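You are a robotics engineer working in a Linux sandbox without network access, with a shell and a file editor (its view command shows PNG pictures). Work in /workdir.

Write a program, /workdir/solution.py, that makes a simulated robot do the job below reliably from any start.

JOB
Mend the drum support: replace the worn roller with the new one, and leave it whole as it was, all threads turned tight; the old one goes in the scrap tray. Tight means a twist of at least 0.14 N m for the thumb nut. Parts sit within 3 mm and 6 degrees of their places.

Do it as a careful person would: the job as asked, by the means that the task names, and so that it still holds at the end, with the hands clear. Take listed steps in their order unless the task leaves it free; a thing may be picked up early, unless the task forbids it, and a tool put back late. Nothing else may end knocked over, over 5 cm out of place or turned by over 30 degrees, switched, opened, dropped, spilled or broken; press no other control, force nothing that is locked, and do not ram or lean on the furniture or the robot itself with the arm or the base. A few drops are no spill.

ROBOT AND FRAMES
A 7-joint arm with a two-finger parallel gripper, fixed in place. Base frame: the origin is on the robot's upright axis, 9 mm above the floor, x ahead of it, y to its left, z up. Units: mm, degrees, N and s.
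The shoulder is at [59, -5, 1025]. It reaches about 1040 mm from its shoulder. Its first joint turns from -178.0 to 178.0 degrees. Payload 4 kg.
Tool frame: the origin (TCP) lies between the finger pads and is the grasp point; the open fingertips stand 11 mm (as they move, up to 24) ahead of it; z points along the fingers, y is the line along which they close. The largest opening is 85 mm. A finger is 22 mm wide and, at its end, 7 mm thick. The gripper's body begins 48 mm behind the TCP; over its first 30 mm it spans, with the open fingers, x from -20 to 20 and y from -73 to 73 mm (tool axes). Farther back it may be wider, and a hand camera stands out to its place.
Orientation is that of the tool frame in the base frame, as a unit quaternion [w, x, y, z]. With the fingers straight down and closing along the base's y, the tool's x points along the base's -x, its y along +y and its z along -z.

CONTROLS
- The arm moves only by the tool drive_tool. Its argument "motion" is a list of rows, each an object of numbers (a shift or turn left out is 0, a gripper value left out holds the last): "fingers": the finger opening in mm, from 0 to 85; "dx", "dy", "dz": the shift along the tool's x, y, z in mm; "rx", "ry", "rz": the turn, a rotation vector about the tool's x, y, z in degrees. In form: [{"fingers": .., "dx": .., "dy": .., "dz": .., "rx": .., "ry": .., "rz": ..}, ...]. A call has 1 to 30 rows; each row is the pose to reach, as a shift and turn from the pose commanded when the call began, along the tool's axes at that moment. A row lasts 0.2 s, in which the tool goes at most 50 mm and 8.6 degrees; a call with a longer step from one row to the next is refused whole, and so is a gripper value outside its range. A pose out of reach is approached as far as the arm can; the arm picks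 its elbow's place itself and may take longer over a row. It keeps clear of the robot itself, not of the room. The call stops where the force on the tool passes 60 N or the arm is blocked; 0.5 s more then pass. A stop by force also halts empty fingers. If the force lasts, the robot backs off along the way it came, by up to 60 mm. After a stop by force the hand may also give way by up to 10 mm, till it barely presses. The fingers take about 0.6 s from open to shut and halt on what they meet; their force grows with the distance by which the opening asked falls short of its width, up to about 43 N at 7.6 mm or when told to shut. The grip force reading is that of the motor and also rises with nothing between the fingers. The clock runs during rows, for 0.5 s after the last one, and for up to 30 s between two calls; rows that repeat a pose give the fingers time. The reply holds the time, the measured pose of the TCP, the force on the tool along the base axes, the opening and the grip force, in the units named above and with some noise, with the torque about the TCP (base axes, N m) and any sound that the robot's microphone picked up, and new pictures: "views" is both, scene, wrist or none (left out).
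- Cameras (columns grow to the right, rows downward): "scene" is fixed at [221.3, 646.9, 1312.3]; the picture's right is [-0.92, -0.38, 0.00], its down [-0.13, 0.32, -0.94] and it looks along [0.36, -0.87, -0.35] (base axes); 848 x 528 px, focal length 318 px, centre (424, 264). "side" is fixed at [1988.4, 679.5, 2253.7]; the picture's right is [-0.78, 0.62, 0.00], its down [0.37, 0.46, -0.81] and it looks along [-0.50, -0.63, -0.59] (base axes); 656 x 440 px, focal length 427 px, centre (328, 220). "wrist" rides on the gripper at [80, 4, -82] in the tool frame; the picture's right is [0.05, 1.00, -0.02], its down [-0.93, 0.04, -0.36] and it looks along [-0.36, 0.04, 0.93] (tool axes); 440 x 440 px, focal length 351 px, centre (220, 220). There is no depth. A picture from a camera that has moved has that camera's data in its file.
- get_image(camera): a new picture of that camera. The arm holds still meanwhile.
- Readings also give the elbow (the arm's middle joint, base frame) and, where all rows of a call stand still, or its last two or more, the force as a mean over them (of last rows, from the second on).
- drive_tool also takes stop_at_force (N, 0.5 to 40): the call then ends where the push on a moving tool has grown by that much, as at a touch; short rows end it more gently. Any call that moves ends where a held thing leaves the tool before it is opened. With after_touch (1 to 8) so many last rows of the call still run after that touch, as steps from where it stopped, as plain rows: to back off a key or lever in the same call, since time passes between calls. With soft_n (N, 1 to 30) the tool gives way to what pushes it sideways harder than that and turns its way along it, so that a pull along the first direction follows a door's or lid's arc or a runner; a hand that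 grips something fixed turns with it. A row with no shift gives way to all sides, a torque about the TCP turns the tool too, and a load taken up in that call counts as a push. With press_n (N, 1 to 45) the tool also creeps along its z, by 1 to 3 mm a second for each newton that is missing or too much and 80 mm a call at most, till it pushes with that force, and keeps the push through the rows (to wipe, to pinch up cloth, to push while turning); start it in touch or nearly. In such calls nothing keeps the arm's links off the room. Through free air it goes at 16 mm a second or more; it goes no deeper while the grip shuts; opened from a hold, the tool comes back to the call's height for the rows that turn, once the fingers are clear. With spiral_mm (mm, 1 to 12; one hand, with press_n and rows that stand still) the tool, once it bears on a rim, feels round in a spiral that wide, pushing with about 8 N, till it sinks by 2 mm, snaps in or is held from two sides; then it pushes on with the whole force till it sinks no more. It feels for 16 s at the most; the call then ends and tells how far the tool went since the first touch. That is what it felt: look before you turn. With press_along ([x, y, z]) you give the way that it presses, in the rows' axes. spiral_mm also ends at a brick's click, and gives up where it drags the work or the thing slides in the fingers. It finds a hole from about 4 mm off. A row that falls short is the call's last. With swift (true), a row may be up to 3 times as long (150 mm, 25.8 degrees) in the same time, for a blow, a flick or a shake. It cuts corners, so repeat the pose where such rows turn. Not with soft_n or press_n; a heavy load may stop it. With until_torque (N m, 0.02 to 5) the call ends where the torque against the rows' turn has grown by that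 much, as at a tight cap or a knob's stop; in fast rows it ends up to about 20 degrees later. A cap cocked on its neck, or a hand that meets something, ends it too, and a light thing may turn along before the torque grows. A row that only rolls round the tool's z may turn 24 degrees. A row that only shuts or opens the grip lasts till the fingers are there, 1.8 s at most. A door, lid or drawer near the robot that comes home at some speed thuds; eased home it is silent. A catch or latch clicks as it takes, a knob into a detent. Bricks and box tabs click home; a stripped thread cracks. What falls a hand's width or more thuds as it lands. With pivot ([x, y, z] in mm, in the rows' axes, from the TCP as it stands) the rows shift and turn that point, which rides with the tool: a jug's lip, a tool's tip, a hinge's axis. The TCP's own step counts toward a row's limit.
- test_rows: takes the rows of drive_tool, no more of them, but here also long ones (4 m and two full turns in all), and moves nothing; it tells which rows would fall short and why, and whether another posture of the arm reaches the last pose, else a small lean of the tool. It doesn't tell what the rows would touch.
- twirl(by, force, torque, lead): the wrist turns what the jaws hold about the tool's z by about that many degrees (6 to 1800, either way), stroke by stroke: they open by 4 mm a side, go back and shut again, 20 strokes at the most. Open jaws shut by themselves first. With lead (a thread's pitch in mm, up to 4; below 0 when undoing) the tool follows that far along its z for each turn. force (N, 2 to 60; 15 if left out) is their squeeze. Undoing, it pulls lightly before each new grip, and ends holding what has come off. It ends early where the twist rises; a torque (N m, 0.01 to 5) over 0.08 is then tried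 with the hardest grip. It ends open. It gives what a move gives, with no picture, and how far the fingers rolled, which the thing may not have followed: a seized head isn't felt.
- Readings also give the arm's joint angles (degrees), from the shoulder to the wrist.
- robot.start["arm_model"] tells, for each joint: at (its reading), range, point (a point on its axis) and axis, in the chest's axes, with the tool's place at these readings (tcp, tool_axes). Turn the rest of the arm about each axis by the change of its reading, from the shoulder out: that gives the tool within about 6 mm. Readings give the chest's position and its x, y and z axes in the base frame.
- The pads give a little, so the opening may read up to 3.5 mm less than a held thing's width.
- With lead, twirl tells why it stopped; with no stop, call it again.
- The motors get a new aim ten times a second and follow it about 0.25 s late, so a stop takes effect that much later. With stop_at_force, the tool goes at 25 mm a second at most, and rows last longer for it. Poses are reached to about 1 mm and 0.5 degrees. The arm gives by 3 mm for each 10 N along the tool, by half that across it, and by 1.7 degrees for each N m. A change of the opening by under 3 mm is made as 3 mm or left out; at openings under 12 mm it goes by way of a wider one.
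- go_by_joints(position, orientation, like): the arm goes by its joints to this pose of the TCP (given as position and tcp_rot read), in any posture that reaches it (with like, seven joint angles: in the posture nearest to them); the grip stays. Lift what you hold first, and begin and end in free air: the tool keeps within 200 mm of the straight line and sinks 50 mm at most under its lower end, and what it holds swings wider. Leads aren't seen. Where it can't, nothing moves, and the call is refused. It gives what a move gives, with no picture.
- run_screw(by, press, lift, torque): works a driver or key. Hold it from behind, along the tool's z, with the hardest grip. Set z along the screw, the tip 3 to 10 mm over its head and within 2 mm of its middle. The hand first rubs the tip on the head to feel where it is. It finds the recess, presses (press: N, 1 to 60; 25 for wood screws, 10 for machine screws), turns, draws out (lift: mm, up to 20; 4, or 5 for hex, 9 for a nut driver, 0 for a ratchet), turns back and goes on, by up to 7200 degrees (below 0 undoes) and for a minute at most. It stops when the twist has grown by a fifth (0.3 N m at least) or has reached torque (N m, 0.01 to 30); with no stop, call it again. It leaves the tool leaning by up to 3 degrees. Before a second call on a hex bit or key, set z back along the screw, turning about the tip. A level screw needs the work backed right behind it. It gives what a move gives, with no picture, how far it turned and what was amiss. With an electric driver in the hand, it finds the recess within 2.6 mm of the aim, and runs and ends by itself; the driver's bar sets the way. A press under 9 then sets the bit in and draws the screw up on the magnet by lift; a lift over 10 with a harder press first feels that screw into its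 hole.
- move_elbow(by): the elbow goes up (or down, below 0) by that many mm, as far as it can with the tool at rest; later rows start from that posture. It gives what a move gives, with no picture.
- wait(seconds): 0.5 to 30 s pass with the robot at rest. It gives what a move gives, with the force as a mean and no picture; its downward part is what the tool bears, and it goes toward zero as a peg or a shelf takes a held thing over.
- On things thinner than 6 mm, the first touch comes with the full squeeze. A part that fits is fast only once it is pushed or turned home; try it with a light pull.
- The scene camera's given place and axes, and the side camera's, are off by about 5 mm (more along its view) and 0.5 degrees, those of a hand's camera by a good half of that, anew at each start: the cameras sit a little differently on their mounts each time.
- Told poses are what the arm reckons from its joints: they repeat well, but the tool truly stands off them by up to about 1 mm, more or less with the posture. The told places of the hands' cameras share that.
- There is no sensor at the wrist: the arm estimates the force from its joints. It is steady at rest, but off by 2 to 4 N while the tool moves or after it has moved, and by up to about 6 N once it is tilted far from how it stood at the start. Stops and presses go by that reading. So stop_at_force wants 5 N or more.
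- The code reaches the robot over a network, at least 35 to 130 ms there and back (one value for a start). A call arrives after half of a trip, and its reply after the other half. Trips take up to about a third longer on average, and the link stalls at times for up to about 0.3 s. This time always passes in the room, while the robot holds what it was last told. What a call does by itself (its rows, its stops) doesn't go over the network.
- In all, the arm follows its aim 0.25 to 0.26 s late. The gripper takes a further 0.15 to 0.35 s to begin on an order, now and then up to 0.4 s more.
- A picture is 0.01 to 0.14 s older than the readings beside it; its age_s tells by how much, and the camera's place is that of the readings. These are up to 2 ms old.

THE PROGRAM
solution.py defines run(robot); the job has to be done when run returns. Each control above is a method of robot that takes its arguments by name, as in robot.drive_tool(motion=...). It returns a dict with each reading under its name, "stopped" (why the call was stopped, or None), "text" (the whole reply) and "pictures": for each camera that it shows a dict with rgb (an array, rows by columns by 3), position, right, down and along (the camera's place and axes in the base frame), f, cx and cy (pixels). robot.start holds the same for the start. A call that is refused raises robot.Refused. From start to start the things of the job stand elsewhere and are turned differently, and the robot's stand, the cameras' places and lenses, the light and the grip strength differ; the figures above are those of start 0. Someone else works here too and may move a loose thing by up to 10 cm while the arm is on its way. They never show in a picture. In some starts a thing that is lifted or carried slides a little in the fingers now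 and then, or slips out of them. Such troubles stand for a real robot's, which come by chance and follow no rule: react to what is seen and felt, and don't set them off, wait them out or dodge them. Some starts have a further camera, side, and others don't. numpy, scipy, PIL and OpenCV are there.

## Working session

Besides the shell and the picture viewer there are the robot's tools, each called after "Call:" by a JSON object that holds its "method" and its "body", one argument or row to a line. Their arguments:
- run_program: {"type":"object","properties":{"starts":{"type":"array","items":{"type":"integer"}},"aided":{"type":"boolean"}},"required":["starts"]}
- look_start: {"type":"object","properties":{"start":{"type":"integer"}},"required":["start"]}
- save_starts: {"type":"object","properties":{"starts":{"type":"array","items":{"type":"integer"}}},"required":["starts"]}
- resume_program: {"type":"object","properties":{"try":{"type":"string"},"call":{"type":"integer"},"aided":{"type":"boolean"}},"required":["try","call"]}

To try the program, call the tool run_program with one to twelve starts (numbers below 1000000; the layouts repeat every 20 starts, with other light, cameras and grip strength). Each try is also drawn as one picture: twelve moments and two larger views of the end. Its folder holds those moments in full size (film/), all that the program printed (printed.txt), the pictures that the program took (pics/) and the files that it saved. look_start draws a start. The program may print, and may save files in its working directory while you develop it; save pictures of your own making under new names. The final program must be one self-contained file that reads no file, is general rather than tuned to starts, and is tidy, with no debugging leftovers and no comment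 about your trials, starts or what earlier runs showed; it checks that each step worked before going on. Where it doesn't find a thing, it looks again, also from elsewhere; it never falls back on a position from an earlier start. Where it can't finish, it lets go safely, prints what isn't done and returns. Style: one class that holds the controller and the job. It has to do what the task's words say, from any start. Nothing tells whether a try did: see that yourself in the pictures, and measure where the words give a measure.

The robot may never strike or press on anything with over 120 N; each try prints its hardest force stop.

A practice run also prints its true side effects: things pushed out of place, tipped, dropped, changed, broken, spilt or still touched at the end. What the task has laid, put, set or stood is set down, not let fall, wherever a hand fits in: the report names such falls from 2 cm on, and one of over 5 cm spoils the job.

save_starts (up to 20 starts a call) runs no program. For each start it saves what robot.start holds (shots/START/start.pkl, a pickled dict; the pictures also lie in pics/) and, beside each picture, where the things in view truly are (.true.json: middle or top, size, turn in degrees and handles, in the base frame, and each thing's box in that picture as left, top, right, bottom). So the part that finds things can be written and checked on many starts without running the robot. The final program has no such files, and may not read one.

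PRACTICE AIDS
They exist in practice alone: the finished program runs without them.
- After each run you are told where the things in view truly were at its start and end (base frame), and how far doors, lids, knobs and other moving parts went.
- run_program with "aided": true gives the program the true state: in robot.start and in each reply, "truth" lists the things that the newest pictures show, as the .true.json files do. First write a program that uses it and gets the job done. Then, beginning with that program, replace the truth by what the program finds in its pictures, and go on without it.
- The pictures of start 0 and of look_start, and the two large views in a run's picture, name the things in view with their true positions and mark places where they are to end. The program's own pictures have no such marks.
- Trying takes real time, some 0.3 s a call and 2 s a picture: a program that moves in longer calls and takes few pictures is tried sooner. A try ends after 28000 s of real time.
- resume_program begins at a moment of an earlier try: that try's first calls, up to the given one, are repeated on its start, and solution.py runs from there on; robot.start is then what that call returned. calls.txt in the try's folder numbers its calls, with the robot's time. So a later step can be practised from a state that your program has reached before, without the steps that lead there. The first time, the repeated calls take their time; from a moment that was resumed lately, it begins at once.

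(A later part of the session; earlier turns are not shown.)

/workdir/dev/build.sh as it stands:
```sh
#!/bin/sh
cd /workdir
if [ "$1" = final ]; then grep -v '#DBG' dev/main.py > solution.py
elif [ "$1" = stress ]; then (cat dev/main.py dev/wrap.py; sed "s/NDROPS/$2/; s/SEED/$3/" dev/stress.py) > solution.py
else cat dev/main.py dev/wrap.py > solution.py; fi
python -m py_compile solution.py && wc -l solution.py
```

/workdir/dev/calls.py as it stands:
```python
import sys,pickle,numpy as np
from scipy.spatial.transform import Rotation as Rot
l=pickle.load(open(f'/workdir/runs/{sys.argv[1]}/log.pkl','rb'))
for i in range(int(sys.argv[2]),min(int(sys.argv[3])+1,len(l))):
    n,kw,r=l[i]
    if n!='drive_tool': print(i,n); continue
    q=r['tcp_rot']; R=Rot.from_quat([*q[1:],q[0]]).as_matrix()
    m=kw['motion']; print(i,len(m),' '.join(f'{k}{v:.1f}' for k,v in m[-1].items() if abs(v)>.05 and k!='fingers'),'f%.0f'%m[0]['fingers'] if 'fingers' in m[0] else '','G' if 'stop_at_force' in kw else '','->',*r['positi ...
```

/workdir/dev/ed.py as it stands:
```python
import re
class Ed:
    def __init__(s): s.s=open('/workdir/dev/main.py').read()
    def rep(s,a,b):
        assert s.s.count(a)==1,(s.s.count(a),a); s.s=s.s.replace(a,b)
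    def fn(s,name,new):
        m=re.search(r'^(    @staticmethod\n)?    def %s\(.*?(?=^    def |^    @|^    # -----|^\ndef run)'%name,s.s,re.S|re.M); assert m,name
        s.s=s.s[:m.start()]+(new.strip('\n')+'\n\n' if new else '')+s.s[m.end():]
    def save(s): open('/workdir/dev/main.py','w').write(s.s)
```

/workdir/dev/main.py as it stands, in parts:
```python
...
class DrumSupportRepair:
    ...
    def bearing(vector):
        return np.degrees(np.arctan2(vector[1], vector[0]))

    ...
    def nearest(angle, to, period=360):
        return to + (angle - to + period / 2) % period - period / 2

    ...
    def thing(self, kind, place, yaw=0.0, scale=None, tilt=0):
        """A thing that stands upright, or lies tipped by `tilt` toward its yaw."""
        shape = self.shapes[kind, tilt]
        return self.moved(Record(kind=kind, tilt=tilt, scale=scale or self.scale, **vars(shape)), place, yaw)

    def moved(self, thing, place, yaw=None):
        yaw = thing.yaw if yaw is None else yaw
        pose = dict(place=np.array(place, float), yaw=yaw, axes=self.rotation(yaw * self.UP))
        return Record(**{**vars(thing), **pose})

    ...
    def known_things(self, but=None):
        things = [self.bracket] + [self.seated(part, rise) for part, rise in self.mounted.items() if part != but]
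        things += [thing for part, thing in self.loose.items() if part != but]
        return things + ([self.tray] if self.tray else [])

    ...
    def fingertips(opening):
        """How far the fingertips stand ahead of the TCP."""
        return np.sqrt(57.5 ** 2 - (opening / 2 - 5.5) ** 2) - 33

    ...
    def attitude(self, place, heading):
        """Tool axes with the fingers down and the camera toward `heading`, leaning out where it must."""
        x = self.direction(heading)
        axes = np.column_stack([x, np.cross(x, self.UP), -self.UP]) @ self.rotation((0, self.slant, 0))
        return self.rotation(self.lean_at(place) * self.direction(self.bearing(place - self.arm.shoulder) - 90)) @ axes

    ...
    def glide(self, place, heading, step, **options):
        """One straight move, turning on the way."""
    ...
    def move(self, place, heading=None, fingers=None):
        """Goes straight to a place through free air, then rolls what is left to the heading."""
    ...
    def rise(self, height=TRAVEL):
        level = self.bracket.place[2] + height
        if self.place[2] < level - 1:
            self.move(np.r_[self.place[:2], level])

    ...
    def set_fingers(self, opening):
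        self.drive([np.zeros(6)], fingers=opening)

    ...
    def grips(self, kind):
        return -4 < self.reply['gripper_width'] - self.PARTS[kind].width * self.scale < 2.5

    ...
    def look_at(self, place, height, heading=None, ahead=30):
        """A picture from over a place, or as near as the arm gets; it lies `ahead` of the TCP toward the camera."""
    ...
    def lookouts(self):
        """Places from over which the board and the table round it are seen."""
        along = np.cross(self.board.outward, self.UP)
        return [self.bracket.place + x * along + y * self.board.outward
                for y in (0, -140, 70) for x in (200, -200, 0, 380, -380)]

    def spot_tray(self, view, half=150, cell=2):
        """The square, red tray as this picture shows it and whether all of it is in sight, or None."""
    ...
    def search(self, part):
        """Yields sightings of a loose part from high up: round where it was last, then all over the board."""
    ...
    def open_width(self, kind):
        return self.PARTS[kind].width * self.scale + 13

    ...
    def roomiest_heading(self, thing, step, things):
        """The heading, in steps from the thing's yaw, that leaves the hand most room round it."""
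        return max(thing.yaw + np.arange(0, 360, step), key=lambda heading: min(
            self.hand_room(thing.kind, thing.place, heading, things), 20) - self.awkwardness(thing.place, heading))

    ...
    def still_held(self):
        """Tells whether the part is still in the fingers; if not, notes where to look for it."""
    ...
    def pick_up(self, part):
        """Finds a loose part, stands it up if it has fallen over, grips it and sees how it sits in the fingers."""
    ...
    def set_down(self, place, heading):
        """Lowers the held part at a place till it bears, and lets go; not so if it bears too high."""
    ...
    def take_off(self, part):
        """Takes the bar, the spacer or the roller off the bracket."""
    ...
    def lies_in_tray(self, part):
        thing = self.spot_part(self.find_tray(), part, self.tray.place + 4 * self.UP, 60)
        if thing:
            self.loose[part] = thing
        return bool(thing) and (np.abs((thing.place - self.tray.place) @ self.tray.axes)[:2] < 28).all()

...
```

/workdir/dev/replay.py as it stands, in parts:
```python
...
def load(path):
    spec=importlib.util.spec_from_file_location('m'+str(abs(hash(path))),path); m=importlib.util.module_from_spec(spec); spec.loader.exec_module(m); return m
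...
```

```bash
cd /workdir && python - <<'E'
import pickle
l=pickle.load(open('runs/015_start41/log.pkl','rb'))
for i in (284,):
    print(l[i][2]['text']); print(l[i][1])
E
python dev/calls.py 015_start41 219 227 60; python dev/calls.py 015_start41 140 151 60;python dev/calls.py 015_start41 173 184 60; grep -v -e candidate -e ' spot ' runs/015_start44/log.txt | grep -e ' tip '
```

```text
clock: 468.7
position: [495.9, -181.0, 774.8]
tcp_rot: [0.001, 0.72, -0.694, -0.001]
wrist_force: [0.6, -1.0, 0.8]
wrist_torque: [0.03, 0.09, -0.05]
gripper_width: 0.0
grasp_force: 26.7
joint angles: [-0.1, 46.5, 35.5, 101.5, -36.7, 44.4, -33.5]
elbow: [368.1, -7.1, 1311.9]
joints allow a turn about the tool's z of: [160.0, -290.0]
chest position: [0.0, 0.0, 1024.7]
chest axes: [[1.0, 0.0, 0.0], [0.0, 1.0, 0.0], [0.0, 0.0, 1.0]]
stops so far: 1, the hardest at 60 N
stopped in row 4: the force on the tool passed its limit at 60 N (the readings are from after the stop); the commanded pose is now the measured one
{'motion': [{'dx': -1.0432963203485123e-16, 'dy': -1.2705334385388195e-17, 'dz': 1.157894736842105, 'rx': -1.4718540053547757e-19, 'ry': -1.800526251908056e-20, 'rz': 2.0919055795354947e-17}, {'dx': -2.0865926406970245e-16, 'dy': -2.541066877077639e-17, 'dz': 2.31578947368421, 'rx': -2.9437080107095513e-19, 'ry': -3.601052503816112e-20, 'rz': 4.1838111590709894e-17}, {'dx': -3.129888961045537e-16, 'dy': -3.811600315616458e-17, 'dz': 3.473684210526315, 'rx': -4.415562016064327e-19, 'ry': -5.4015787557241684e-20, 'rz': 6.275716738606483e-17}, {'dx': -4.173185281394049e-16, 'dy': -5.082133754155278e-17, 'dz': 4.63157894736842, 'rx': -5.887416021419103e-19, 'ry': -7.202105007632224e-20, 'rz': 8.367622318141979e-17}, {'dx': -5.216481601742562e-16, 'dy': -6.352667192694098e-17, 'dz':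 5.789473684210526, 'rx': -7.359270026773879e-19, 'ry': -9.00263125954028e-20, 'rz': 1.0459527897677474e-16}, {'dx': -6.259777922091074e-16, 'dy': -7.623200631232916e-17, 'dz': 6.94736842105263, 'rx': -8.831124032128654e-19, 'ry': -1.0803157511448337e-19, 'rz': 1.2551433477212966e-16}, {'dx': -7.303074242439587e-16, 'dy': -8.893734069771737e-17, 'dz': 8.105263157894735, 'rx': -1.0302978037483429e-18, 'ry': -1.2603683763356393e-19, 'rz': 1.4643339056748462e-16}, {'dx': -8.346370562788098e-16, 'dy': -1.0164267508310556e-16, 'dz': 9.26315789473684, 'rx': -1.1774832042838205e-18, 'ry': -1.440421001526445e-19, 'rz': 1.6735244636283958e-16}, {'dx': -9.38966688313661e-16, 'dy': -1.1434800946849376e-16, 'dz': 10.421052631578945, 'rx': -1.3246686048192982e-18, 'ry': -1.6204736267172503e-19, 'rz': 1.8827150215819453e-16}, {'dx': -1.0432963203485123e-15, 'dy': -1.2705334385388196e-16, 'dz': 11.578947368421051, 'rx': -1.4718540053547758e-18, 'ry': -1.800526251908056e-19, 'rz': 2.091905579535495e-16}, {'dx': -1.1476259523833636e-15, 'dy': -1.3975867823927014e-16, 'dz': 12.736842105263156, 'rx': -1.6190394058902533e-18, 'ry': -1.9805788770988615e-19, 'rz': 2.3010961374890445e-16}, {'dx': -1.2519555844182148e-15, 'dy': -1.5246401262465832e-16, 'dz': 13.89473684210526, 'rx': -1.7662248064257308e-18, 'ry': -2.1606315022896673e-19, 'rz': 2.5102866954425933e-16}, {'dx': -1.356285216453066e-15, 'dy': -1.6516934701004653e-16, 'dz': 15.052631578947365, 'rx': -1.9134102069612086e-18, 'ry': -2.3406841274804727e-19, 'rz': 2.719477253396143e-16}, {'dx': -1.4606148484879173e-15, 'dy': -1.7787468139543473e-16, 'dz': 16.21052631578947, 'rx': -2.0605956074966857e-18, 'ry': -2.5207367526712786e-19, 'rz': 2.9286678113496924e-16}, {'dx': -1.5649444805227686e-15, 'dy': -1.9058001578082294e-16, 'dz': 17.368421052631575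, 'rx': -2.2077810080321636e-18, 'ry': -2.700789377862084e-19, 'rz': 3.137858369303242e-16}, {'dx': -1.6692741125576196e-15, 'dy': -2.0328535016621111e-16, 'dz': 18.52631578947368, 'rx': -2.354966408567641e-18, 'ry': -2.88084200305289e-19, 'rz': 3.3470489272567915e-16}, {'dx': -1.7736037445924707e-15, 'dy': -2.159906845515993e-16, 'dz': 19.684210526315788, 'rx': -2.5021518091031185e-18, 'ry': -3.060894628243695e-19, 'rz': 3.556239485210341e-16}, {'dx': -1.877933376627322e-15, 'dy': -2.286960189369875e-16, 'dz': 20.84210526315789, 'rx': -2.6493372096385964e-18, 'ry': -3.2409472534345005e-19, 'rz': 3.7654300431638907e-16}, {'dx': -1.9822630086621734e-15, 'dy': -2.414013533223757e-16, 'dz': 21.999999999999996, 'rx': -2.796522610174074e-18, 'ry': -3.4209998786253064e-19, 'rz': 3.9746206011174395e-16}], 'stop_at_force': 5}
219 1    -> 502.9 -177.7 807.7 y-89.7 ln 0.0 -0.2 F 2.8 -1.1 1.7 T 0.04 w 40.3 
220 1 dx-0.1   -> 502.9 -177.6 807.6 y-89.7 ln 0.0 -0.2 F 2.7 -1.0 1.5 T 0.04 w 40.3 
221 9 dz42.0  G -> 503.8 -177.4 766.2 y-89.7 ln -0.1 -0.2 F 2.9 -2.4 -0.1 T -0.04 w 40.3 
222 1 dx0.1 dy0.6   -> 502.6 -176.9 765.9 y-89.7 ln 0.0 -0.2 F 3.0 -3.8 0.0 T -0.05 w 40.3 
223 1 dx0.2   -> 502.4 -178.0 766.0 y-89.7 ln 0.0 -0.2 F 4.2 -2.7 0.1 T -0.09 w 40.3 
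224 1 dx-0.2 dy-0.1   -> 502.3 -177.9 765.9 y-89.7 ln 0.0 -0.2 F 4.1 -2.9 0.3 T -0.08 w 40.3 
225 1  f0  -> 503.1 -177.3 769.7 y-89.7 ln 0.0 -0.3 F -0.5 -1.3 8.1 T -0.06 w 17.3 
226 1  f40  -> 503.6 -177.2 769.7 y-89.7 ln -0.1 -0.2 F 0.5 -1.9 0.4 T -0.05 w 40.0 
227 3 dz-109.0   -> 501.6 -176.9 875.7 y-89.8 ln 0.3 -0.3 F -0.2 -2.3 -0.6 T -0.14 w 40.0 
140 19 dz22.0  G -> 491.8 -180.9 765.9 y-88.2 ln -0.2 -0.0 F -0.7 -1.4 1.6 T -0.01 w 26.3 stopped in row 10: the force on the tool changed by as much 
141 1  f40  -> 491.8 -181.0 765.9 y-88.2 ln -0.2 -0.0 F -0.3 -1.7 1.4 T -0.01 w 40.3 
142 3 dy0.3 dz-108.1 rx0.2   -> 492.0 -180.8 874.3 y-88.2 ln 0.2 -0.1 F -1.5 -2.7 -1.0 T -0.02 w 40.3 
143 4 dx9.3 dz62.1 ry-25.0   -> 493.0 -189.1 812.8 y-87.6 ln -0.7 24.1 F 1.5 -0.3 0.8 T 0.07 w 40.3 
144 15 dx19.0 dz40.8  G -> 492.4 -190.3 766.9 y-87.8 ln -0.6 24.2 F 0.4 -1.0 -0.8 T -0.06 w 40.3 
145 1  f0  -> 494.3 -192.5 772.1 y-87.7 ln -0.3 24.1 F 1.6 -2.6 7.7 T -0.04 w 0.0 
146 2 dx-19.0 dz-40.8   -> 492.2 -189.8 812.4 y-87.8 ln -0.5 24.0 F 0.3 -1.8 -0.6 T -0.03 w 0.0 stopped in row 2: the held thing left the tool; the commande
147 1 dx0.6 dy0.1 dz0.3 rx-0.2 ry-0.3 rz0.3   -> 492.3 -189.9 812.5 y-87.8 ln -0.7 24.1 F 0.1 -0.5 0.3 T 0.0 w 0.0 
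148 11 dx-22.6 dz13.2 ry80.0   -> 491.1 -164.3 809.9 y-88.1 ln 1.3 -46.9 F -0.5 -2.6 2.1 T 0.14 w 0.0 
149 15 dx-36.9 dz25.8  G -> 490.9 -164.0 772.4 y-88.0 ln 1.3 -46.8 F -1.8 -0.4 5.2 T 0.2 w 0.0 stopped in row 15: the force on the tool changed by as much 
150 1  f40  -> 490.9 -164.0 772.4 y-88.0 ln 1.3 -46.8 F -1.6 -1.2 4.5 T 0.16 w 40.0 
151 2 dx36.7 dy0.1 dz-26.0 rx0.3 ry0.3   -> 490.9 -164.0 817.4 y-88.2 ln 2.0 -46.8 F 0.8 -3.1 1.7 T -0.19 w 40.0 
173 19 dz22.0  G -> 493.2 -181.8 765.3 y-88.1 ln 0.1 -0.4 F 0.7 -2.1 1.4 T -0.1 w 26.6 stopped in row 10: the force on the tool changed by as much 
174 1  f40  -> 493.2 -181.8 765.3 y-87.9 ln 0.1 -0.4 F 0.8 -2.1 1.1 T -0.1 w 39.6 
175 3 dx0.8 dy-0.1 dz-108.7 rx-0.1 ry-0.4   -> 493.0 -182.0 872.9 y-88.1 ln 0.1 0.1 F 0.0 -1.4 -0.2 T -0.02 w 39.6 
176 4 dx8.9 dy-0.1 dz62.1 ry-25.0   -> 493.5 -190.3 811.0 y-88.1 ln -0.6 24.4 F -0.7 -1.2 -2.5 T -0.05 w 39.6 
177 15 dx19.0 dz40.8  G -> 493.3 -190.2 766.2 y-88.1 ln -0.5 24.4 F -0.8 0.3 -1.5 T 0.11 w 39.6 
178 1  f0  -> 494.8 -192.4 772.3 y-88.0 ln -0.1 24.3 F 1.0 -1.6 8.3 T 0.16 w 0.0 
179 2 dx-19.0 dz-40.8   -> 493.3 -190.3 811.4 y-88.1 ln -0.5 24.4 F -0.5 -1.0 -2.0 T -0.08 w 0.0 stopped in row 2: the held thing left the tool; the commande
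180 1 dx0.2 dy-0.3 dz-0.6 rx-0.3 ry0.2 rz-0.1   -> 493.5 -190.5 811.5 y-88.1 ln -0.5 24.4 F -0.2 -1.0 -2.0 T -0.06 w 0.0 
181 11 dx-22.6 dz13.2 ry80.0   -> 493.2 -164.7 809.8 y-87.9 ln 1.5 -47.0 F -0.8 -2.8 2.1 T -0.07 w 0.0 
182 16 dx-36.9 dz25.8  G -> 493.0 -164.7 772.5 y-87.8 ln 1.5 -46.9 F 0.4 -0.2 4.0 T -0.18 w 0.0 stopped in row 15: the force on the tool changed by as much 
183 1  f40  -> 493.0 -164.7 772.5 y-88.1 ln 1.4 -46.9 F -0.7 -1.0 2.2 T -0.07 w 40.0 
184 2 dx36.9 dy0.1 dz-25.8 rx0.3   -> 492.6 -164.3 817.1 y-88.0 ln 1.4 -46.8 F -0.1 -1.5 0.0 T -0.03 w 40.0 
214 t354  tip -25 0.00 27.60 [1.1, 2.1, 0.5]
218 t363  tip 55 0.00 41.20 [-0.8, -1.4, 2.1]
244 t399  tip -25 0.00 27.60 [1.5, 2.1, 2.2]
248 t407  tip 55 0.00 40.30 [2.9, 0.4, 1.9]
```

```bash
cd /workdir && python - <<'E'
import pickle
for run,idx in (('015_start41',(219,272,279,288,291)),('015_start44',(190,200,230))):
    l=pickle.load(open(f'runs/{run}/log.pkl','rb'))
    for i in idx:
        while 'truth' not in l[i][2] or not l[i][2]['truth']: i+=1
        print(run,i,l[i][2]['position'],l[i][2]['gripper_width'])
        for t in l[i][2]['truth']:
            print('   ',{k:v for k,v in t.items() if k not in('box','handles')})
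E
grep -e touch -e calibrated runs/015_start41/log.txt runs/015_start44/log.txt
```

```text
015_start41 219 [502.9, -177.7, 807.7] 40.3
    {'name': 'roller bracket', 'centre': [403.0, -319.0, 771.0], 'size': [240.0, 86.0, 73.0], 'yaw': -88.0, 'tilt': 0, 'foot_top_z': [735.0, 808.0]}
    {'name': 'new roller', 'centre': [450.0, -24.0, 745.0], 'size': [54.0, 52.0, 21.0], 'yaw': -166.0, 'tilt': 0, 'foot_top_z': [735.0, 756.0]}
    {'name': 'new roller', 'centre': [405.0, -386.0, 762.0], 'size': [54.0, 52.0, 21.0], 'yaw': -88.0, 'tilt': 0, 'foot_top_z': [752.0, 773.0]}
    {'name': 'keeper bar', 'centre': [403.0, -319.0, 797.0], 'size': [169.0, 23.0, 17.0], 'yaw': -88.0, 'tilt': 0, 'foot_top_z': [788.0, 806.0]}
    {'name': 'thumb nut', 'centre': [401.0, -252.0, 804.0], 'size': [27.0, 27.0, 15.0], 'yaw': 24.0, 'tilt': 0, 'foot_top_z': [796.0, 812.0]}
    {'name': 'thumb nut', 'centre': [502.0, -177.0, 742.0], 'size': [27.0, 27.0, 15.0], 'yaw': -31.0, 'tilt': 180, 'foot_top_z': [735.0, 750.0]}
    {'name': 'worn roller', 'centre': [401.0, -252.0, 762.0], 'size': [54.0, 52.0, 21.0], 'yaw': -88.0, 'tilt': 0, 'foot_top_z': [752.0, 773.0]}
    {'name': 'scrap', 'top': [461.0, -540.0, 738.0], 'size': [100.0, 100.0], 'yaw': -47.0}
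    {'name': 'dryer roller parts board', 'centre': [447.0, -294.0, 730.0], 'size': [755.0, 229.0, 8.0], 'yaw': -89.0, 'tilt': 0, 'foot_top_z': [726.0, 735.0]}
    {'name': 'drum support leaflet', 'centre': [716.0, -296.0, 859.0], 'size': [420.0, 193.0, 265.0], 'yaw': -97.0, 'tilt': 0, 'foot_top_z': [726.0, 991.0]}
    {'name': 'scrap tray', 'centre': [461.0, -540.0, 748.0], 'size': [105.0, 105.0, 26.0], 'yaw': -47.0, 'tilt': 0, 'foot_top_z': [735.0, 761.0]}
015_start41 272 [481.1, -176.0, 808.0] 39.6
    {'name': 'roller bracket', 'centre': [403.0, -319.0, 771.0], 'size': [240.0, 86.0, 73.0], 'yaw': -88.0, 'tilt': 0, 'foot_top_z': [735.0, 808.0]}
    {'name': 'new roller', 'centre': [450.0, -24.0, 745.0], 'size': [54.0, 52.0, 21.0], 'yaw': -166.0, 'tilt': 0, 'foot_top_z': [735.0, 756.0]}
    {'name': 'new roller', 'centre': [405.0, -386.0, 762.0], 'size': [54.0, 52.0, 21.0], 'yaw': -88.0, 'tilt': 0, 'foot_top_z': [752.0, 773.0]}
    {'name': 'keeper bar', 'centre': [403.0, -319.0, 797.0], 'size': [169.0, 23.0, 17.0], 'yaw': -88.0, 'tilt': 0, 'foot_top_z': [788.0, 806.0]}
    {'name': 'thumb nut', 'centre': [401.0, -252.0, 804.0], 'size': [27.0, 27.0, 15.0], 'yaw': 24.0, 'tilt': 0, 'foot_top_z': [796.0, 812.0]}
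    {'name': 'thumb nut', 'centre': [480.0, -176.0, 742.0], 'size': [27.0, 27.0, 15.0], 'yaw': -32.0, 'tilt': 180, 'foot_top_z': [735.0, 750.0]}
    {'name': 'worn roller', 'centre': [401.0, -252.0, 762.0], 'size': [54.0, 52.0, 21.0], 'yaw': -88.0, 'tilt': 0, 'foot_top_z': [752.0, 773.0]}
    {'name': 'scrap', 'top': [461.0, -540.0, 738.0], 'size': [100.0, 100.0], 'yaw': -47.0}
    {'name': 'dryer roller parts board', 'centre': [447.0, -294.0, 730.0], 'size': [755.0, 229.0, 8.0], 'yaw': -89.0, 'tilt': 0, 'foot_top_z': [726.0, 735.0]}
    {'name': 'drum support leaflet', 'centre': [716.0, -296.0, 859.0], 'size': [420.0, 193.0, 265.0], 'yaw': -97.0, 'tilt': 0, 'foot_top_z': [726.0, 991.0]}
    {'name': 'scrap tray', 'centre': [461.0, -540.0, 748.0], 'size': [105.0, 105.0, 26.0], 'yaw': -47.0, 'tilt': 0, 'foot_top_z': [735.0, 761.0]}
015_start41 279 [481.3, -176.1, 766.0] 26.6
    {'name': 'roller bracket', 'centre': [403.0, -319.0, 771.0], 'size': [240.0, 86.0, 73.0], 'yaw': -88.0, 'tilt': 0, 'foot_top_z': [735.0, 808.0]}
    {'name': 'new roller', 'centre': [450.0, -24.0, 745.0], 'size': [54.0, 52.0, 21.0], 'yaw': -166.0, 'tilt': 0, 'foot_top_z': [735.0, 756.0]}
    {'name': 'new roller', 'centre': [405.0, -386.0, 762.0], 'size': [54.0, 52.0, 21.0], 'yaw': -88.0, 'tilt': 0, 'foot_top_z': [752.0, 773.0]}
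    {'name': 'keeper bar', 'centre': [403.0, -319.0, 797.0], 'size': [169.0, 23.0, 17.0], 'yaw': -88.0, 'tilt': 0, 'foot_top_z': [788.0, 806.0]}
    {'name': 'thumb nut', 'centre': [401.0, -252.0, 804.0], 'size': [27.0, 27.0, 15.0], 'yaw': 24.0, 'tilt': 0, 'foot_top_z': [796.0, 812.0]}
    {'name': 'thumb nut', 'centre': [481.0, -176.0, 742.0], 'size': [27.0, 27.0, 15.0], 'yaw': -32.0, 'tilt': 180, 'foot_top_z': [734.0, 750.0]}
    {'name': 'worn roller', 'centre': [401.0, -252.0, 762.0], 'size': [54.0, 52.0, 21.0], 'yaw': -88.0, 'tilt': 0, 'foot_top_z': [752.0, 773.0]}
    {'name': 'scrap', 'top': [461.0, -540.0, 738.0], 'size': [100.0, 100.0], 'yaw': -47.0}
    {'name': 'dryer roller parts board', 'centre': [447.0, -294.0, 730.0], 'size': [755.0, 229.0, 8.0], 'yaw': -89.0, 'tilt': 0, 'foot_top_z': [726.0, 735.0]}
    {'name': 'drum support leaflet', 'centre': [716.0, -296.0, 859.0], 'size': [420.0, 193.0, 265.0], 'yaw': -97.0, 'tilt': 0, 'foot_top_z': [726.0, 991.0]}
    {'name': 'scrap tray', 'centre': [461.0, -540.0, 748.0], 'size': [105.0, 105.0, 26.0], 'yaw': -47.0, 'tilt': 0, 'foot_top_z': [735.0, 761.0]}
015_start41 288 [494.3, -141.4, 873.3] 85.3
    {'name': 'roller bracket', 'centre': [403.0, -319.0, 771.0], 'size': [240.0, 86.0, 73.0], 'yaw': -88.0, 'tilt': 0, 'foot_top_z': [735.0, 808.0]}
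    {'name': 'new roller', 'centre': [450.0, -24.0, 745.0], 'size': [54.0, 52.0, 21.0], 'yaw': -166.0, 'tilt': 0, 'foot_top_z': [735.0, 756.0]}
    {'name': 'spacer', 'centre': [401.0, -252.0, 781.0], 'size': [21.0, 21.0, 15.0], 'yaw': -88.0, 'tilt': 0, 'foot_top_z': [773.0, 788.0]}
    {'name': 'new roller', 'centre': [405.0, -386.0, 762.0], 'size': [54.0, 52.0, 21.0], 'yaw': -88.0, 'tilt': 0, 'foot_top_z': [752.0, 773.0]}
    {'name': 'keeper bar', 'centre': [403.0, -319.0, 797.0], 'size': [169.0, 23.0, 17.0], 'yaw': -88.0, 'tilt': 0, 'foot_top_z': [788.0, 806.0]}
    {'name': 'thumb nut', 'centre': [401.0, -252.0, 804.0], 'size': [27.0, 27.0, 15.0], 'yaw': 24.0, 'tilt': 0, 'foot_top_z': [796.0, 812.0]}
    {'name': 'thumb nut', 'centre': [495.0, -180.0, 742.0], 'size': [27.0, 27.0, 15.0], 'yaw': -37.0, 'tilt': 180, 'foot_top_z': [735.0, 750.0]}
    {'name': 'worn roller', 'centre': [401.0, -252.0, 762.0], 'size': [54.0, 52.0, 21.0], 'yaw': -88.0, 'tilt': 0, 'foot_top_z': [752.0, 773.0]}
    {'name': 'scrap', 'top': [461.0, -540.0, 738.0], 'size': [100.0, 100.0], 'yaw': -47.0}
    {'name': 'dryer roller parts board', 'centre': [447.0, -294.0, 730.0], 'size': [755.0, 229.0, 8.0], 'yaw': -89.0, 'tilt': 0, 'foot_top_z': [726.0, 735.0]}
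    {'name': 'drum support leaflet', 'centre': [716.0, -296.0, 859.0], 'size': [420.0, 193.0, 265.0], 'yaw': -97.0, 'tilt': 0, 'foot_top_z': [726.0, 991.0]}
    {'name': 'scrap tray', 'centre': [461.0, -540.0, 748.0], 'size': [105.0, 105.0, 26.0], 'yaw': -47.0, 'tilt': 0, 'foot_top_z': [735.0, 761.0]}
015_start41 291 [494.0, -180.1, 806.6] 39.6
    {'name': 'roller bracket', 'centre': [403.0, -319.0, 771.0], 'size': [240.0, 86.0, 73.0], 'yaw': -88.0, 'tilt': 0, 'foot_top_z': [735.0, 808.0]}
    {'name': 'new roller', 'centre': [450.0, -24.0, 745.0], 'size': [54.0, 52.0, 21.0], 'yaw': -166.0, 'tilt': 0, 'foot_top_z': [735.0, 756.0]}
    {'name': 'new roller', 'centre': [405.0, -386.0, 762.0], 'size': [54.0, 52.0, 21.0], 'yaw': -88.0, 'tilt': 0, 'foot_top_z': [752.0, 773.0]}
    {'name': 'keeper bar', 'centre': [403.0, -319.0, 797.0], 'size': [169.0, 23.0, 17.0], 'yaw': -88.0, 'tilt': 0, 'foot_top_z': [788.0, 806.0]}
    {'name': 'thumb nut', 'centre': [401.0, -252.0, 804.0], 'size': [27.0, 27.0, 15.0], 'yaw': 24.0, 'tilt': 0, 'foot_top_z': [796.0, 812.0]}
    {'name': 'thumb nut', 'centre': [495.0, -180.0, 742.0], 'size': [27.0, 27.0, 15.0], 'yaw': -37.0, 'tilt': 180, 'foot_top_z': [735.0, 750.0]}
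    {'name': 'worn roller', 'centre': [401.0, -252.0, 762.0], 'size': [54.0, 52.0, 21.0], 'yaw': -88.0, 'tilt': 0, 'foot_top_z': [752.0, 773.0]}
    {'name': 'scrap', 'top': [461.0, -540.0, 738.0], 'size': [100.0, 100.0], 'yaw': -47.0}
    {'name': 'dryer roller parts board', 'centre': [447.0, -294.0, 730.0], 'size': [755.0, 229.0, 8.0], 'yaw': -89.0, 'tilt': 0, 'foot_top_z': [726.0, 735.0]}
    {'name': 'drum support leaflet', 'centre': [716.0, -296.0, 859.0], 'size': [420.0, 193.0, 265.0], 'yaw': -97.0, 'tilt': 0, 'foot_top_z': [726.0, 991.0]}
    {'name': 'scrap tray', 'centre': [461.0, -540.0, 748.0], 'size': [105.0, 105.0, 26.0], 'yaw': -47.0, 'tilt': 0, 'foot_top_z': [735.0, 761.0]}
015_start44 190 [475.7, 373.0, 881.7] 85.2
    {'name': 'roller bracket', 'centre': [520.0, 228.0, 785.0], 'size': [248.0, 89.0, 75.0], 'yaw': -45.0, 'tilt': 0, 'foot_top_z': [748.0, 823.0]}
    {'name': 'new roller', 'centre': [356.0, 345.0, 758.0], 'size': [56.0, 54.0, 22.0], 'yaw': -96.0, 'tilt': 0, 'foot_top_z': [748.0, 769.0]}
    {'name': 'spacer', 'centre': [472.0, 277.0, 795.0], 'size': [22.0, 22.0, 16.0], 'yaw': -45.0, 'tilt': 0, 'foot_top_z': [787.0, 803.0]}
    {'name': 'new roller', 'centre': [569.0, 179.0, 776.0], 'size': [56.0, 54.0, 22.0], 'yaw': -45.0, 'tilt': 0, 'foot_top_z': [765.0, 787.0]}
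    {'name': 'keeper bar', 'centre': [520.0, 228.0, 812.0], 'size': [175.0, 24.0, 18.0], 'yaw': -45.0, 'tilt': 0, 'foot_top_z': [803.0, 821.0]}
    {'name': 'thumb nut', 'centre': [408.0, 359.0, 756.0], 'size': [28.0, 28.0, 16.0], 'yaw': 157.0, 'tilt': 180, 'foot_top_z': [748.0, 763.0]}
    {'name': 'thumb nut', 'centre': [687.0, 202.0, 756.0], 'size': [28.0, 28.0, 16.0], 'yaw': -123.0, 'tilt': 0, 'foot_top_z': [748.0, 763.0]}
    {'name': 'worn roller', 'centre': [472.0, 277.0, 776.0], 'size': [56.0, 54.0, 22.0], 'yaw': -45.0, 'tilt': 0, 'foot_top_z': [765.0, 787.0]}
    {'name': 'scrap', 'top': [774.0, 85.0, 751.0], 'size': [110.0, 110.0], 'yaw': 159.0}
    {'name': 'dryer roller parts board', 'centre': [585.0, 231.0, 743.0], 'size': [726.0, 221.0, 8.0], 'yaw': -40.0, 'tilt': 0, 'foot_top_z': [739.0, 748.0]}
    {'name': 'drum support leaflet', 'centre': [736.0, 437.0, 872.0], 'size': [420.0, 193.0, 265.0], 'yaw': -44.0, 'tilt': 0, 'foot_top_z': [739.0, 1004.0]}
    {'name': 'scrap tray', 'centre': [774.0, 85.0, 761.0], 'size': [116.0, 116.0, 26.0], 'yaw': 159.0, 'tilt': 0, 'foot_top_z': [748.0, 774.0]}
    {'name': 'small orange t-shirt', 'centre': [275.0, 757.0, 770.0], 'corners': [[401.0, 738.0, 741.0], [302.0, 859.0, 740.0], [152.0, 737.0, 757.0], [231.0, 677.0, 813.0]], 'top_z': 840.0, 'own_corners': [[262.0, 726.0, 748.0], [284.0, 740.0, 740.0], [378.0, 741.0, 740.0], [183.0, 805.0, 741.0]], 'lies_open': 0.21, 'neck': [293.0, 801.0, 741.0]}
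015_start44 200 [409.1, 359.5, 772.7] 40.9
    {'name': 'roller bracket', 'centre': [520.0, 228.0, 785.0], 'size': [248.0, 89.0, 75.0], 'yaw': -45.0, 'tilt': 0, 'foot_top_z': [748.0, 823.0]}
    {'name': 'new roller', 'centre': [356.0, 345.0, 758.0], 'size': [56.0, 54.0, 22.0], 'yaw': -96.0, 'tilt': 0, 'foot_top_z': [748.0, 769.0]}
    {'name': 'new roller', 'centre': [569.0, 179.0, 776.0], 'size': [56.0, 54.0, 22.0], 'yaw': -45.0, 'tilt': 0, 'foot_top_z': [765.0, 787.0]}
    {'name': 'keeper bar', 'centre': [520.0, 228.0, 812.0], 'size': [175.0, 24.0, 18.0], 'yaw': -45.0, 'tilt': 0, 'foot_top_z': [803.0, 821.0]}
    {'name': 'thumb nut', 'centre': [408.0, 359.0, 756.0], 'size': [28.0, 28.0, 16.0], 'yaw': 157.0, 'tilt': 180, 'foot_top_z': [748.0, 763.0]}
    {'name': 'thumb nut', 'centre': [687.0, 202.0, 756.0], 'size': [28.0, 28.0, 16.0], 'yaw': -123.0, 'tilt': 0, 'foot_top_z': [748.0, 763.0]}
    {'name': 'worn roller', 'centre': [472.0, 277.0, 776.0], 'size': [56.0, 54.0, 22.0], 'yaw': -45.0, 'tilt': 0, 'foot_top_z': [765.0, 787.0]}
    {'name': 'scrap', 'top': [774.0, 85.0, 751.0], 'size': [110.0, 110.0], 'yaw': 159.0}
    {'name': 'dryer roller parts board', 'centre': [585.0, 231.0, 743.0], 'size': [726.0, 221.0, 8.0], 'yaw': -40.0, 'tilt': 0, 'foot_top_z': [739.0, 748.0]}
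    {'name': 'drum support leaflet', 'centre': [736.0, 437.0, 872.0], 'size': [420.0, 193.0, 265.0], 'yaw': -44.0, 'tilt': 0, 'foot_top_z': [739.0, 1004.0]}
    {'name': 'small orange t-shirt', 'centre': [275.0, 757.0, 770.0], 'corners': [[401.0, 738.0, 741.0], [302.0, 859.0, 740.0], [152.0, 737.0, 757.0], [231.0, 677.0, 813.0]], 'top_z': 840.0, 'own_corners': [[262.0, 726.0, 748.0], [284.0, 740.0, 740.0], [378.0, 741.0, 740.0], [183.0, 805.0, 741.0]], 'lies_open': 0.21, 'neck': [293.0, 801.0, 741.0]}
015_start44 230 [382.8, 429.3, 778.5] 40.9
    {'name': 'roller bracket', 'centre': [520.0, 228.0, 785.0], 'size': [248.0, 89.0, 75.0], 'yaw': -45.0, 'tilt': 0, 'foot_top_z': [748.0, 823.0]}
    {'name': 'new roller', 'centre': [356.0, 345.0, 758.0], 'size': [56.0, 54.0, 22.0], 'yaw': -96.0, 'tilt': 0, 'foot_top_z': [748.0, 769.0]}
    {'name': 'new roller', 'centre': [569.0, 179.0, 776.0], 'size': [56.0, 54.0, 22.0], 'yaw': -45.0, 'tilt': 0, 'foot_top_z': [765.0, 787.0]}
    {'name': 'keeper bar', 'centre': [520.0, 228.0, 812.0], 'size': [175.0, 24.0, 18.0], 'yaw': -45.0, 'tilt': 0, 'foot_top_z': [803.0, 821.0]}
    {'name': 'thumb nut', 'centre': [386.0, 429.0, 762.0], 'size': [28.0, 28.0, 16.0], 'yaw': 73.0, 'tilt': 90, 'foot_top_z': [742.0, 781.0]}
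    {'name': 'thumb nut', 'centre': [687.0, 202.0, 756.0], 'size': [28.0, 28.0, 16.0], 'yaw': -123.0, 'tilt': 0, 'foot_top_z': [748.0, 763.0]}
    {'name': 'worn roller', 'centre': [472.0, 277.0, 776.0], 'size': [56.0, 54.0, 22.0], 'yaw': -45.0, 'tilt': 0, 'foot_top_z': [765.0, 787.0]}
    {'name': 'scrap', 'top': [774.0, 85.0, 751.0], 'size': [110.0, 110.0], 'yaw': 159.0}
    {'name': 'dryer roller parts board', 'centre': [585.0, 231.0, 743.0], 'size': [726.0, 221.0, 8.0], 'yaw': -40.0, 'tilt': 0, 'foot_top_z': [739.0, 748.0]}
    {'name': 'small orange t-shirt', 'centre': [275.0, 757.0, 770.0], 'corners': [[401.0, 738.0, 741.0], [302.0, 859.0, 740.0], [152.0, 737.0, 757.0], [231.0, 677.0, 813.0]], 'top_z': 840.0, 'own_corners': [[262.0, 726.0, 748.0], [284.0, 740.0, 740.0], [378.0, 741.0, 740.0], [183.0, 805.0, 741.0]], 'lies_open': 0.21, 'neck': [293.0, 801.0, 741.0]}
    {'name': 'drum support leaflet', 'centre': [736.0, 437.0, 872.0], 'size': [420.0, 193.0, 265.0], 'yaw': -44.0, 'tilt': 0, 'foot_top_z': [739.0, 1004.0]}
runs/015_start41/log.txt:20 t28  calibrated [   0.37   -0.91    0.25   -0.1    -0.26   -0.43  404.47 -316.75  738.59  -87.51    0.96    3.03    0.23] [0.99 0.99 0.99 0.98 0.98 1.  ]
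runs/015_start41/log.txt:24 t36  touch error 0.40 [-0.7, -4.0, -1.5]
runs/015_start44/log.txt:22 t38  calibrated [ -0.36  -1.88  -1.62  -0.02  -0.32   0.3  525.65 233.16 749.18 -45.95   0.99   0.54  -0.05] [0.99 0.93 0.96 0.98 0.96 0.99]
runs/015_start44/log.txt:26 t47  touch error -2.27 [0.6, 0.9, 2.0]
```

```bash
cd /workdir && cat > dev/levels.py <<'E'
import pickle,glob,re,sys,numpy as np
for d in sorted(sum([glob.glob(f'/workdir/runs/{p}_*') for p in sys.argv[1:]],[])):
    try: t=open(d+'/log.txt').read()
    except: continue
    m=re.search(r'calibrated \[(.*?)\]',t); m2=re.search(r'(\d+) t\d+  touch error (\S+) (.*)',t)
    if not m or not m2: continue
    c=np.array(m.group(1).split(),float); e=float(m2.group(2)); k=int(m2.group(1))
    l=pickle.load(open(d+'/log.pkl','rb'))
    zs=[];xy=None
    for n,kw,r in l[:k]:
        for th in r.get('truth') or []:
            if th['name']=='roller bracket': zs.append(th['foot_top_z'][0]); xy=th['centre'][:2]
            if th['name']=='keeper bar': top=th['foot_top_z'][1]
    if not zs: print(d[-12:],e,m2.group(3)); continue
    print(d[-12:],'xy',np.round(c[6:8]-xy,1),'vision-true %.1f'%(c[8]-zs[-1]),'touch %.1f'%e,'final-true %.1f'%(c[8]+e-zs[-1]),'tcp-top %.1f'%(l[k][2]['position'][2]-top),'F0',l[k-1][2]['wrist_force'],'F',m2.group(3))
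E
python dev/levels.py 011 012 014 015; python dev/calls.py 015_start41 20 26 200
```

```text
/011_start21 xy [0.4 0.3] vision-true 2.1 touch -2.6 final-true -0.5 tcp-top 23.7 F0 [0.9, 2.1, -1.4] F [0.0, 0.0, 1.3]
/011_start22 xy [-0.3  0.4] vision-true 0.3 touch -0.8 final-true -0.5 tcp-top 23.5 F0 [-1.6, -0.4, 2.4] F [-0.9, -1.7, 2.6]
/011_start24 xy [-0.3 -0.2] vision-true 0.3 touch -1.4 final-true -1.1 tcp-top 23.7 F0 [-0.4, 0.6, 0.2] F [0.5, 0.3, -0.1]
/011_start26 xy [-1.4  0.8] vision-true 3.1 touch -3.7 final-true -0.6 tcp-top 23.6 F0 [-1.3, 1.9, 0.9] F [-1.1, 0.7, 3.7]
/011_start27 xy [ 1.  -0.5] vision-true 0.2 touch 0.1 final-true 0.3 tcp-top 24.5 F0 [-0.5, -0.7, -1.7] F [-0.8, 1.3, 0.1]
/011_start28 xy [-0.5 -0.2] vision-true 2.2 touch -3.4 final-true -1.2 tcp-top 23.6 F0 [-0.6, -0.2, 1.6] F [0.1, 0.0, 0.0]
/011_start29 xy [-0.2 -0.4] vision-true 3.7 touch -4.5 final-true -0.8 tcp-top 22.9 F0 [-2.1, 0.9, 0.5] F [-1.3, 0.5, 0.6]
/011_start30 xy [ 0.4 -0.3] vision-true 3.3 touch -4.2 final-true -0.9 tcp-top 23.5 F0 [-1.0, -0.7, 0.3] F [-0.4, 1.3, 1.6]
/011_start31 xy [0.4 0.9] vision-true -2.4 touch 2.2 final-true -0.2 tcp-top 24.0 F0 [-1.6, -0.5, 1.5] F [-3.7, -0.4, 0.6]
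/011_start32 xy [-0.5 -0.6] vision-true -2.8 touch 2.0 final-true -0.8 tcp-top 23.5 F0 [0.4, 0.8, 0.7] F [0.0, 0.7, 0.5]
/011_start33 xy [0.4 0.1] vision-true -2.4 touch 2.2 final-true -0.1 tcp-top 23.7 F0 [-0.9, -0.3, 0.3] F [-0.5, -1.5, 1.0]
/011_start34 xy [ 0.5 -1. ] vision-true 0.9 touch -0.9 final-true -0.0 tcp-top 24.1 F0 [-0.6, -0.5, 1.4] F [-0.8, -1.1, 0.6]
/012_start22 xy [-0.3  0.4] vision-true -0.0 touch -0.5 final-true -0.5 tcp-top 23.5 F0 [0.8, 0.3, -0.6] F [-1.7, 0.7, -0.6]
/012_start24 xy [-0.3 -0.2] vision-true 0.2 touch -1.4 final-true -1.2 tcp-top 23.7 F0 [0.2, 1.1, -0.2] F [0.2, 0.2, 0.9]
/012_start27 xy [ 0.9 -0.4] vision-true -0.1 touch 0.1 final-true 0.0 tcp-top 24.4 F0 [-0.2, -1.0, -1.6] F [-0.2, -1.4, 0.9]
/012_start32 xy [-0.5 -0.6] vision-true -2.3 touch 1.6 final-true -0.7 tcp-top 23.5 F0 [-1.1, 0.4, 0.0] F [-1.2, -0.2, 0.5]
/012_start34 xy [ 0.6 -1.1] vision-true 1.1 touch -1.2 final-true -0.1 tcp-top 24.0 F0 [0.0, -0.2, 1.2] F [-1.7, -0.4, 1.7]
/012_start35 xy [0.8 0.4] vision-true -6.6 touch 6.4 final-true -0.3 tcp-top 23.9 F0 [0.0, -0.3, 0.7] F [-0.7, 0.2, 1.6]
/012_start36 xy [ 0.6 -0.1] vision-true 2.6 touch -2.8 final-true -0.1 tcp-top 24.0 F0 [-0.2, -0.5, -0.6] F [1.3, -0.3, 1.4]
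/012_start37 xy [-0.1 -0.1] vision-true 2.2 touch -2.6 final-true -0.3 tcp-top 23.2 F0 [0.0, 0.1, 0.7] F [-0.5, 1.3, 0.7]
/012_start38 xy [ 0.  -0.5] vision-true -4.4 touch 3.8 final-true -0.6 tcp-top 24.2 F0 [0.3, -0.9, -0.6] F [-0.5, -0.9, 1.1]
/012_start39 xy [0.4 0.6] vision-true -5.6 touch 4.9 final-true -0.7 tcp-top 23.8 F0 [-0.7, 0.2, 1.8] F [-0.3, 1.6, 2.4]
/012_start43 xy [-0.4  0.4] vision-true 0.4 touch -1.7 final-true -1.3 tcp-top 22.9 F0 [0.0, 2.1, 0.8] F [-1.3, 1.6, 2.0]
/012_start45 xy [0.4 0.2] vision-true 1.9 touch -1.6 final-true 0.3 tcp-top 24.2 F0 [0.5, -0.5, 1.9] F [0.1, -0.8, 2.7]
/015_start35 xy [0.4 0.3] vision-true -7.9 touch 7.1 final-true -0.8 tcp-top 23.7 F0 [-1.9, 1.9, 2.8] F [-0.9, 0.1, 2.7]
/015_start40 xy [-0.4  0.3] vision-true -1.1 touch 1.1 final-true -0.1 tcp-top 23.6 F0 [0.7, 0.4, 1.3] F [-0.5, 0.3, -0.5]
/015_start41 xy [0.5 0.2] vision-true 3.6 touch 0.4 final-true 4.0 tcp-top 28.1 F0 [0.8, 2.6, -0.2] F [-0.7, -4.0, -1.5]
/015_start44 xy [-1.4 -0.8] vision-true 1.2 touch -2.3 final-true -1.1 tcp-top 23.6 F0 [1.4, -0.5, 1.4] F [0.6, 0.9, 2.0]
20 1    -> 404.0 -317.1 958.6 y91.7 ln 0.0 0.0 F -0.2 -0.9 -1.0 T -0.04 w 85.3 
21 3 dx0.1 dz84.9 rz-0.5 f0  -> 403.9 -317.2 873.2 y92.4 ln -0.5 -0.0 F -0.4 -1.6 -1.5 T -0.01 w 0.0 
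22 1    -> 403.9 -317.2 873.3 y92.4 ln -0.5 -0.0 F -0.6 -1.5 -1.6 T -0.01 w 0.0 
23 1 dy0.1 dz25.9   -> 404.1 -317.0 847.7 y92.4 ln -0.5 -0.0 F 0.8 2.6 -0.2 T 0.06 w 0.0 
24 28 dz28.0  G -> 404.0 -317.3 834.1 y92.4 ln -0.5 -0.0 F -0.7 -4.0 -1.5 T 0.09 w 0.0 stopped in row 15: the force on the tool changed by as much as was asked; the commanded pose now lies on the row's line, as far along as the tool got
25 1 dy-0.3 dz-39.9 rx-0.5   -> 404.1 -317.5 875.1 y92.4 ln 0.3 0.0 F 0.5 -1.9 0.8 T 0.04 w 0.0 
26 7 dx-199.4 dy0.8 dz-155.0 rz-6.2 f85  -> 412.0 -516.7 1029.4 y98.9 ln 0.2 0.4 F 1.0 -1.9 -2.7 T 0.08 w 85.3 
```

```bash
cd /workdir && cp dev/main.py dev/main_v13.py && cat > /tmp/e1.py <<'E'
import sys; sys.path.insert(0,'/workdir/dev')
from ed import Ed
e=Ed()
e.fn('feel_to','''
    def feel_to(self, level, step=2.0, force=6):
        """Goes up or down to a level, slowly; tells whether the tool was stopped."""
        return not self.glide(np.r_[self.place[:2], level], self.heading, step, stop_at_force=force)

    def blocked_before(self, level, step=2.0, force=6):
        """Feels the way to a level; the arm's own friction can stop it too, so only a stop that recurs counts."""
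        stops = [np.inf]
        while self.feel_to(level, min(step, 2) if len(stops) > 1 else step, force):
            if np.abs(np.subtract(stops, self.place[2])).min() < 1:
                return True
            stops.append(self.place[2])
            self.log('  stop at', self.place[2] - level, self.reply['wrist_force'])  #DBG
        return False
''')
e.rep("if not self.feel_to(expected - 14, step=1):","if not self.blocked_before(expected - 18, step=1):")
e.rep("self.move(np.r_[bar.place[:2], expected + 14])","self.move(np.r_[bar.place[:2], expected + 16])")
e.rep("if self.feel_to(level, step=5) and self.feel_to(level) and self.place[2] > level + 2:","if self.blocked_before(level, step=5) and self.place[2] > level + 2:")
e.fn('tip_up','''
    def reach_slanted(self, thing, tilt, slant):
        """Lowers the slanted fingers to the waist of a part that lies on the board at a tilt."""
        self.slant = slant
        along = self.attitude(thing.place, self.heading)[:, 2]
        finger_corner = 3 * -along[2] + 11 * np.hypot(*along[:2])
        waist = np.r_[thing.place[:2], self.bracket.place[2] + max(self.waist(thing.kind, tilt), finger_corner + 1.5)]
        place = waist - (self.fingertips(self.width(thing.kind)) - 3) * along
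        self.move(place + 45 * self.UP)
        self.blocked_before(place[2], step=3)
        self.log(' tip', self.slant, self.place[2] - place[2], self.reply['gripper_width'], self.reply['wrist_force'])  #DBG

    def tip_up(self, thing):
        """Tips a part that lies on the board a quarter turn toward upright, by swinging the hand over it."""
        backward = thing.tilt == 90 and abs(self.nearest(thing.yaw - self.heading, 0)) > 90
        first, second = (55, -25) if backward else (-25, 55)
        self.reach_slanted(thing, thing.tilt, first)
        self.set_fingers(0)
        if self.grips(thing.kind):
            self.move(self.place + 45 * self.UP)
            self.reach_slanted(thing, thing.tilt - 90, second)
        self.set_fingers(self.open_width(thing.kind))
        self.move(self.place + 45 * self.UP)
        self.slant = 0
        self.rise()
''')
e.rep("""        if not self.feel_to(level + 8, step=5) or self.place[2] > level + 14:
            self.feel_to(level - 14, step=1.2, force=5)
""","""        if not self.blocked_before(level + 8, step=5):
            self.blocked_before(level - 14, step=1.2, force=5)
""")
e.rep("if all(self.feel_to(level, step=4, force=7) for _ in range(2)) and self.grips(part[0]):","if self.blocked_before(level, step=4, force=7) and self.grips(part[0]):")
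e.rep('''    def waist(self, kind, tilt):''','''    def width(self, kind):
        return self.PARTS[kind].width * self.scale

    def waist(self, kind, tilt):''')
e.s=e.s.replace("self.PARTS[kind].width * self.scale","self.width(kind)").replace("self.PARTS['nut'].width * self.scale","self.width('nut')")
e.rep("        return self.width(kind)\n","        return self.PARTS[kind].width * self.scale\n")
e.save()
E
python /tmp/e1.py && grep -n "self.width(" dev/main.py; grep -v -e candidate -e ' spot ' runs/012_start36/log.txt | sed -n '/scrap the worn/,/fit the new/p'; python dev/calls.py 012_start36 1 3
```

```text
218:        return tips + self.fingertips(self.width(kind))
345:        return -4 < self.reply['gripper_width'] - self.width(kind) < 2.5
809:        return self.width(kind) + 13
895:        self.log(' grasp', part, self.reply['gripper_width'] - self.width(kind))  #DBG
932:        place = waist - (self.fingertips(self.width(thing.kind)) - 3) * along
1129:            self.set_fingers(0 if firm else self.width('nut') - 5)
214 t362 STEP scrap the worn roller
217 t365   bracket [-0.09  0.12 -0.    0.04] [] [0.98]
222 t372  grasp ('worn roller', 1) -1.02
227 t381   tray [637.15 119.66 744.86] [106.94 106.66] 70.71 True
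231 t389  set down ('worn roller', 1) 0.53 [1.3, 0.1, 0.9]
235 t393   tray [636.95 119.97 744.86] [107.06 106.72] 70.56 True
235 t393    tint worn roller 0.11
235 t393 STEP fit the new roller
1 3 dx-77.4 dy-20.7 dz-24.9 rz-15.0 f85  -> 521.6 -139.1 1094.4 y-164.8 ln -0.1 -0.0 F 0.2 0.6 0.1 T -0.12 w 85.3 
2 1    -> 521.3 -138.8 1094.5 y-164.9 ln 0.0 -0.1 F 0.2 0.5 0.3 T -0.13 w 85.3 
3 9 dx-70.3 dy317.1 rz-35.0 f85  -> 508.1 184.7 1095.8 y-129.9 ln 0.2 -0.2 F 0.5 0.3 0.9 T -0.09 w 85.3 
```

```bash
cd /workdir && cat > /tmp/e2.py <<'E'
import sys; sys.path.insert(0,'/workdir/dev')
from ed import Ed
e=Ed()
e.rep('''"""The square, red tray as this picture shows it and whether all of it is in sight, or None."""''','''"""The square, red tray as this picture shows it, or None, and whether all of it is in sight."""''')
e.rep("""                return self.thing('tray', place, angle), whole
        return None
""","""                return self.thing('tray', place, angle), whole
        return None, False
""")
e.fn('find_tray','''
    def find_tray(self):
        """Looks from high up till the whole tray is seen. Returns that view."""
        for place in ([self.tray.place] if self.tray else []) + self.lookouts():
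            for ahead in (45, 45, 65):
                view = self.look_at(place, self.OVERVIEW, self.bearing(place), ahead)
                tray, whole = self.spot_tray(view)
                if not tray:
                    break
                if whole and np.linalg.norm(tray.place - place) < 40:
                    self.tray = tray
                    return view
                place = tray.place
        raise RuntimeError('the scrap tray was not found')
''')
e.rep("self.tray = self.tray or (self.spot_tray(view) or [None])[0]","self.tray = self.tray or self.spot_tray(view)[0]")
e.rep("""        if not self.tray:
            self.find_tray()
""","""        self.find_tray()
""")
e.fn('scrap','''
    def heading_into_tray(self):
        others = [thing for thing in self.known_things() if thing is not self.tray]
        return self.roomiest_heading(self.moved(self.held.thing, self.tray.place, self.tray.yaw), 90, others)

    def scrap(self, part):
        """Takes the worn roller off and sets it down in the tray."""
        self.take_off(part)
        for _ in range(4):
            if not self.still_held():
                self.pick_up(part)
            tray, whole = self.spot_tray(self.look_at(self.tray.place, self.TRAVEL + 25, self.heading_into_tray(), 48))
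            if not whole or np.linalg.norm(tray.place - self.tray.place) > 5:
                self.find_tray()
            if self.still_held():
                self.set_down(self.tray.place + 4 * self.UP, self.heading_into_tray())
            if not self.held and self.lies_in_tray(part):
                return
        raise RuntimeError('the worn roller could not be set down in the tray')
''')
e.save()
E
python /tmp/e2.py && awk 'length>120 && !/#DBG/ {print FILENAME": "FNR": "length}' dev/main.py; sh dev/build.sh stress 3 b
```

```text
dev/main.py: 131: 121
dev/main.py: 335: 121
dev/main.py: 506: 121
dev/main.py: 543: 122
dev/main.py: 774: 125
dev/main.py: 854: 125
1376 solution.py
```

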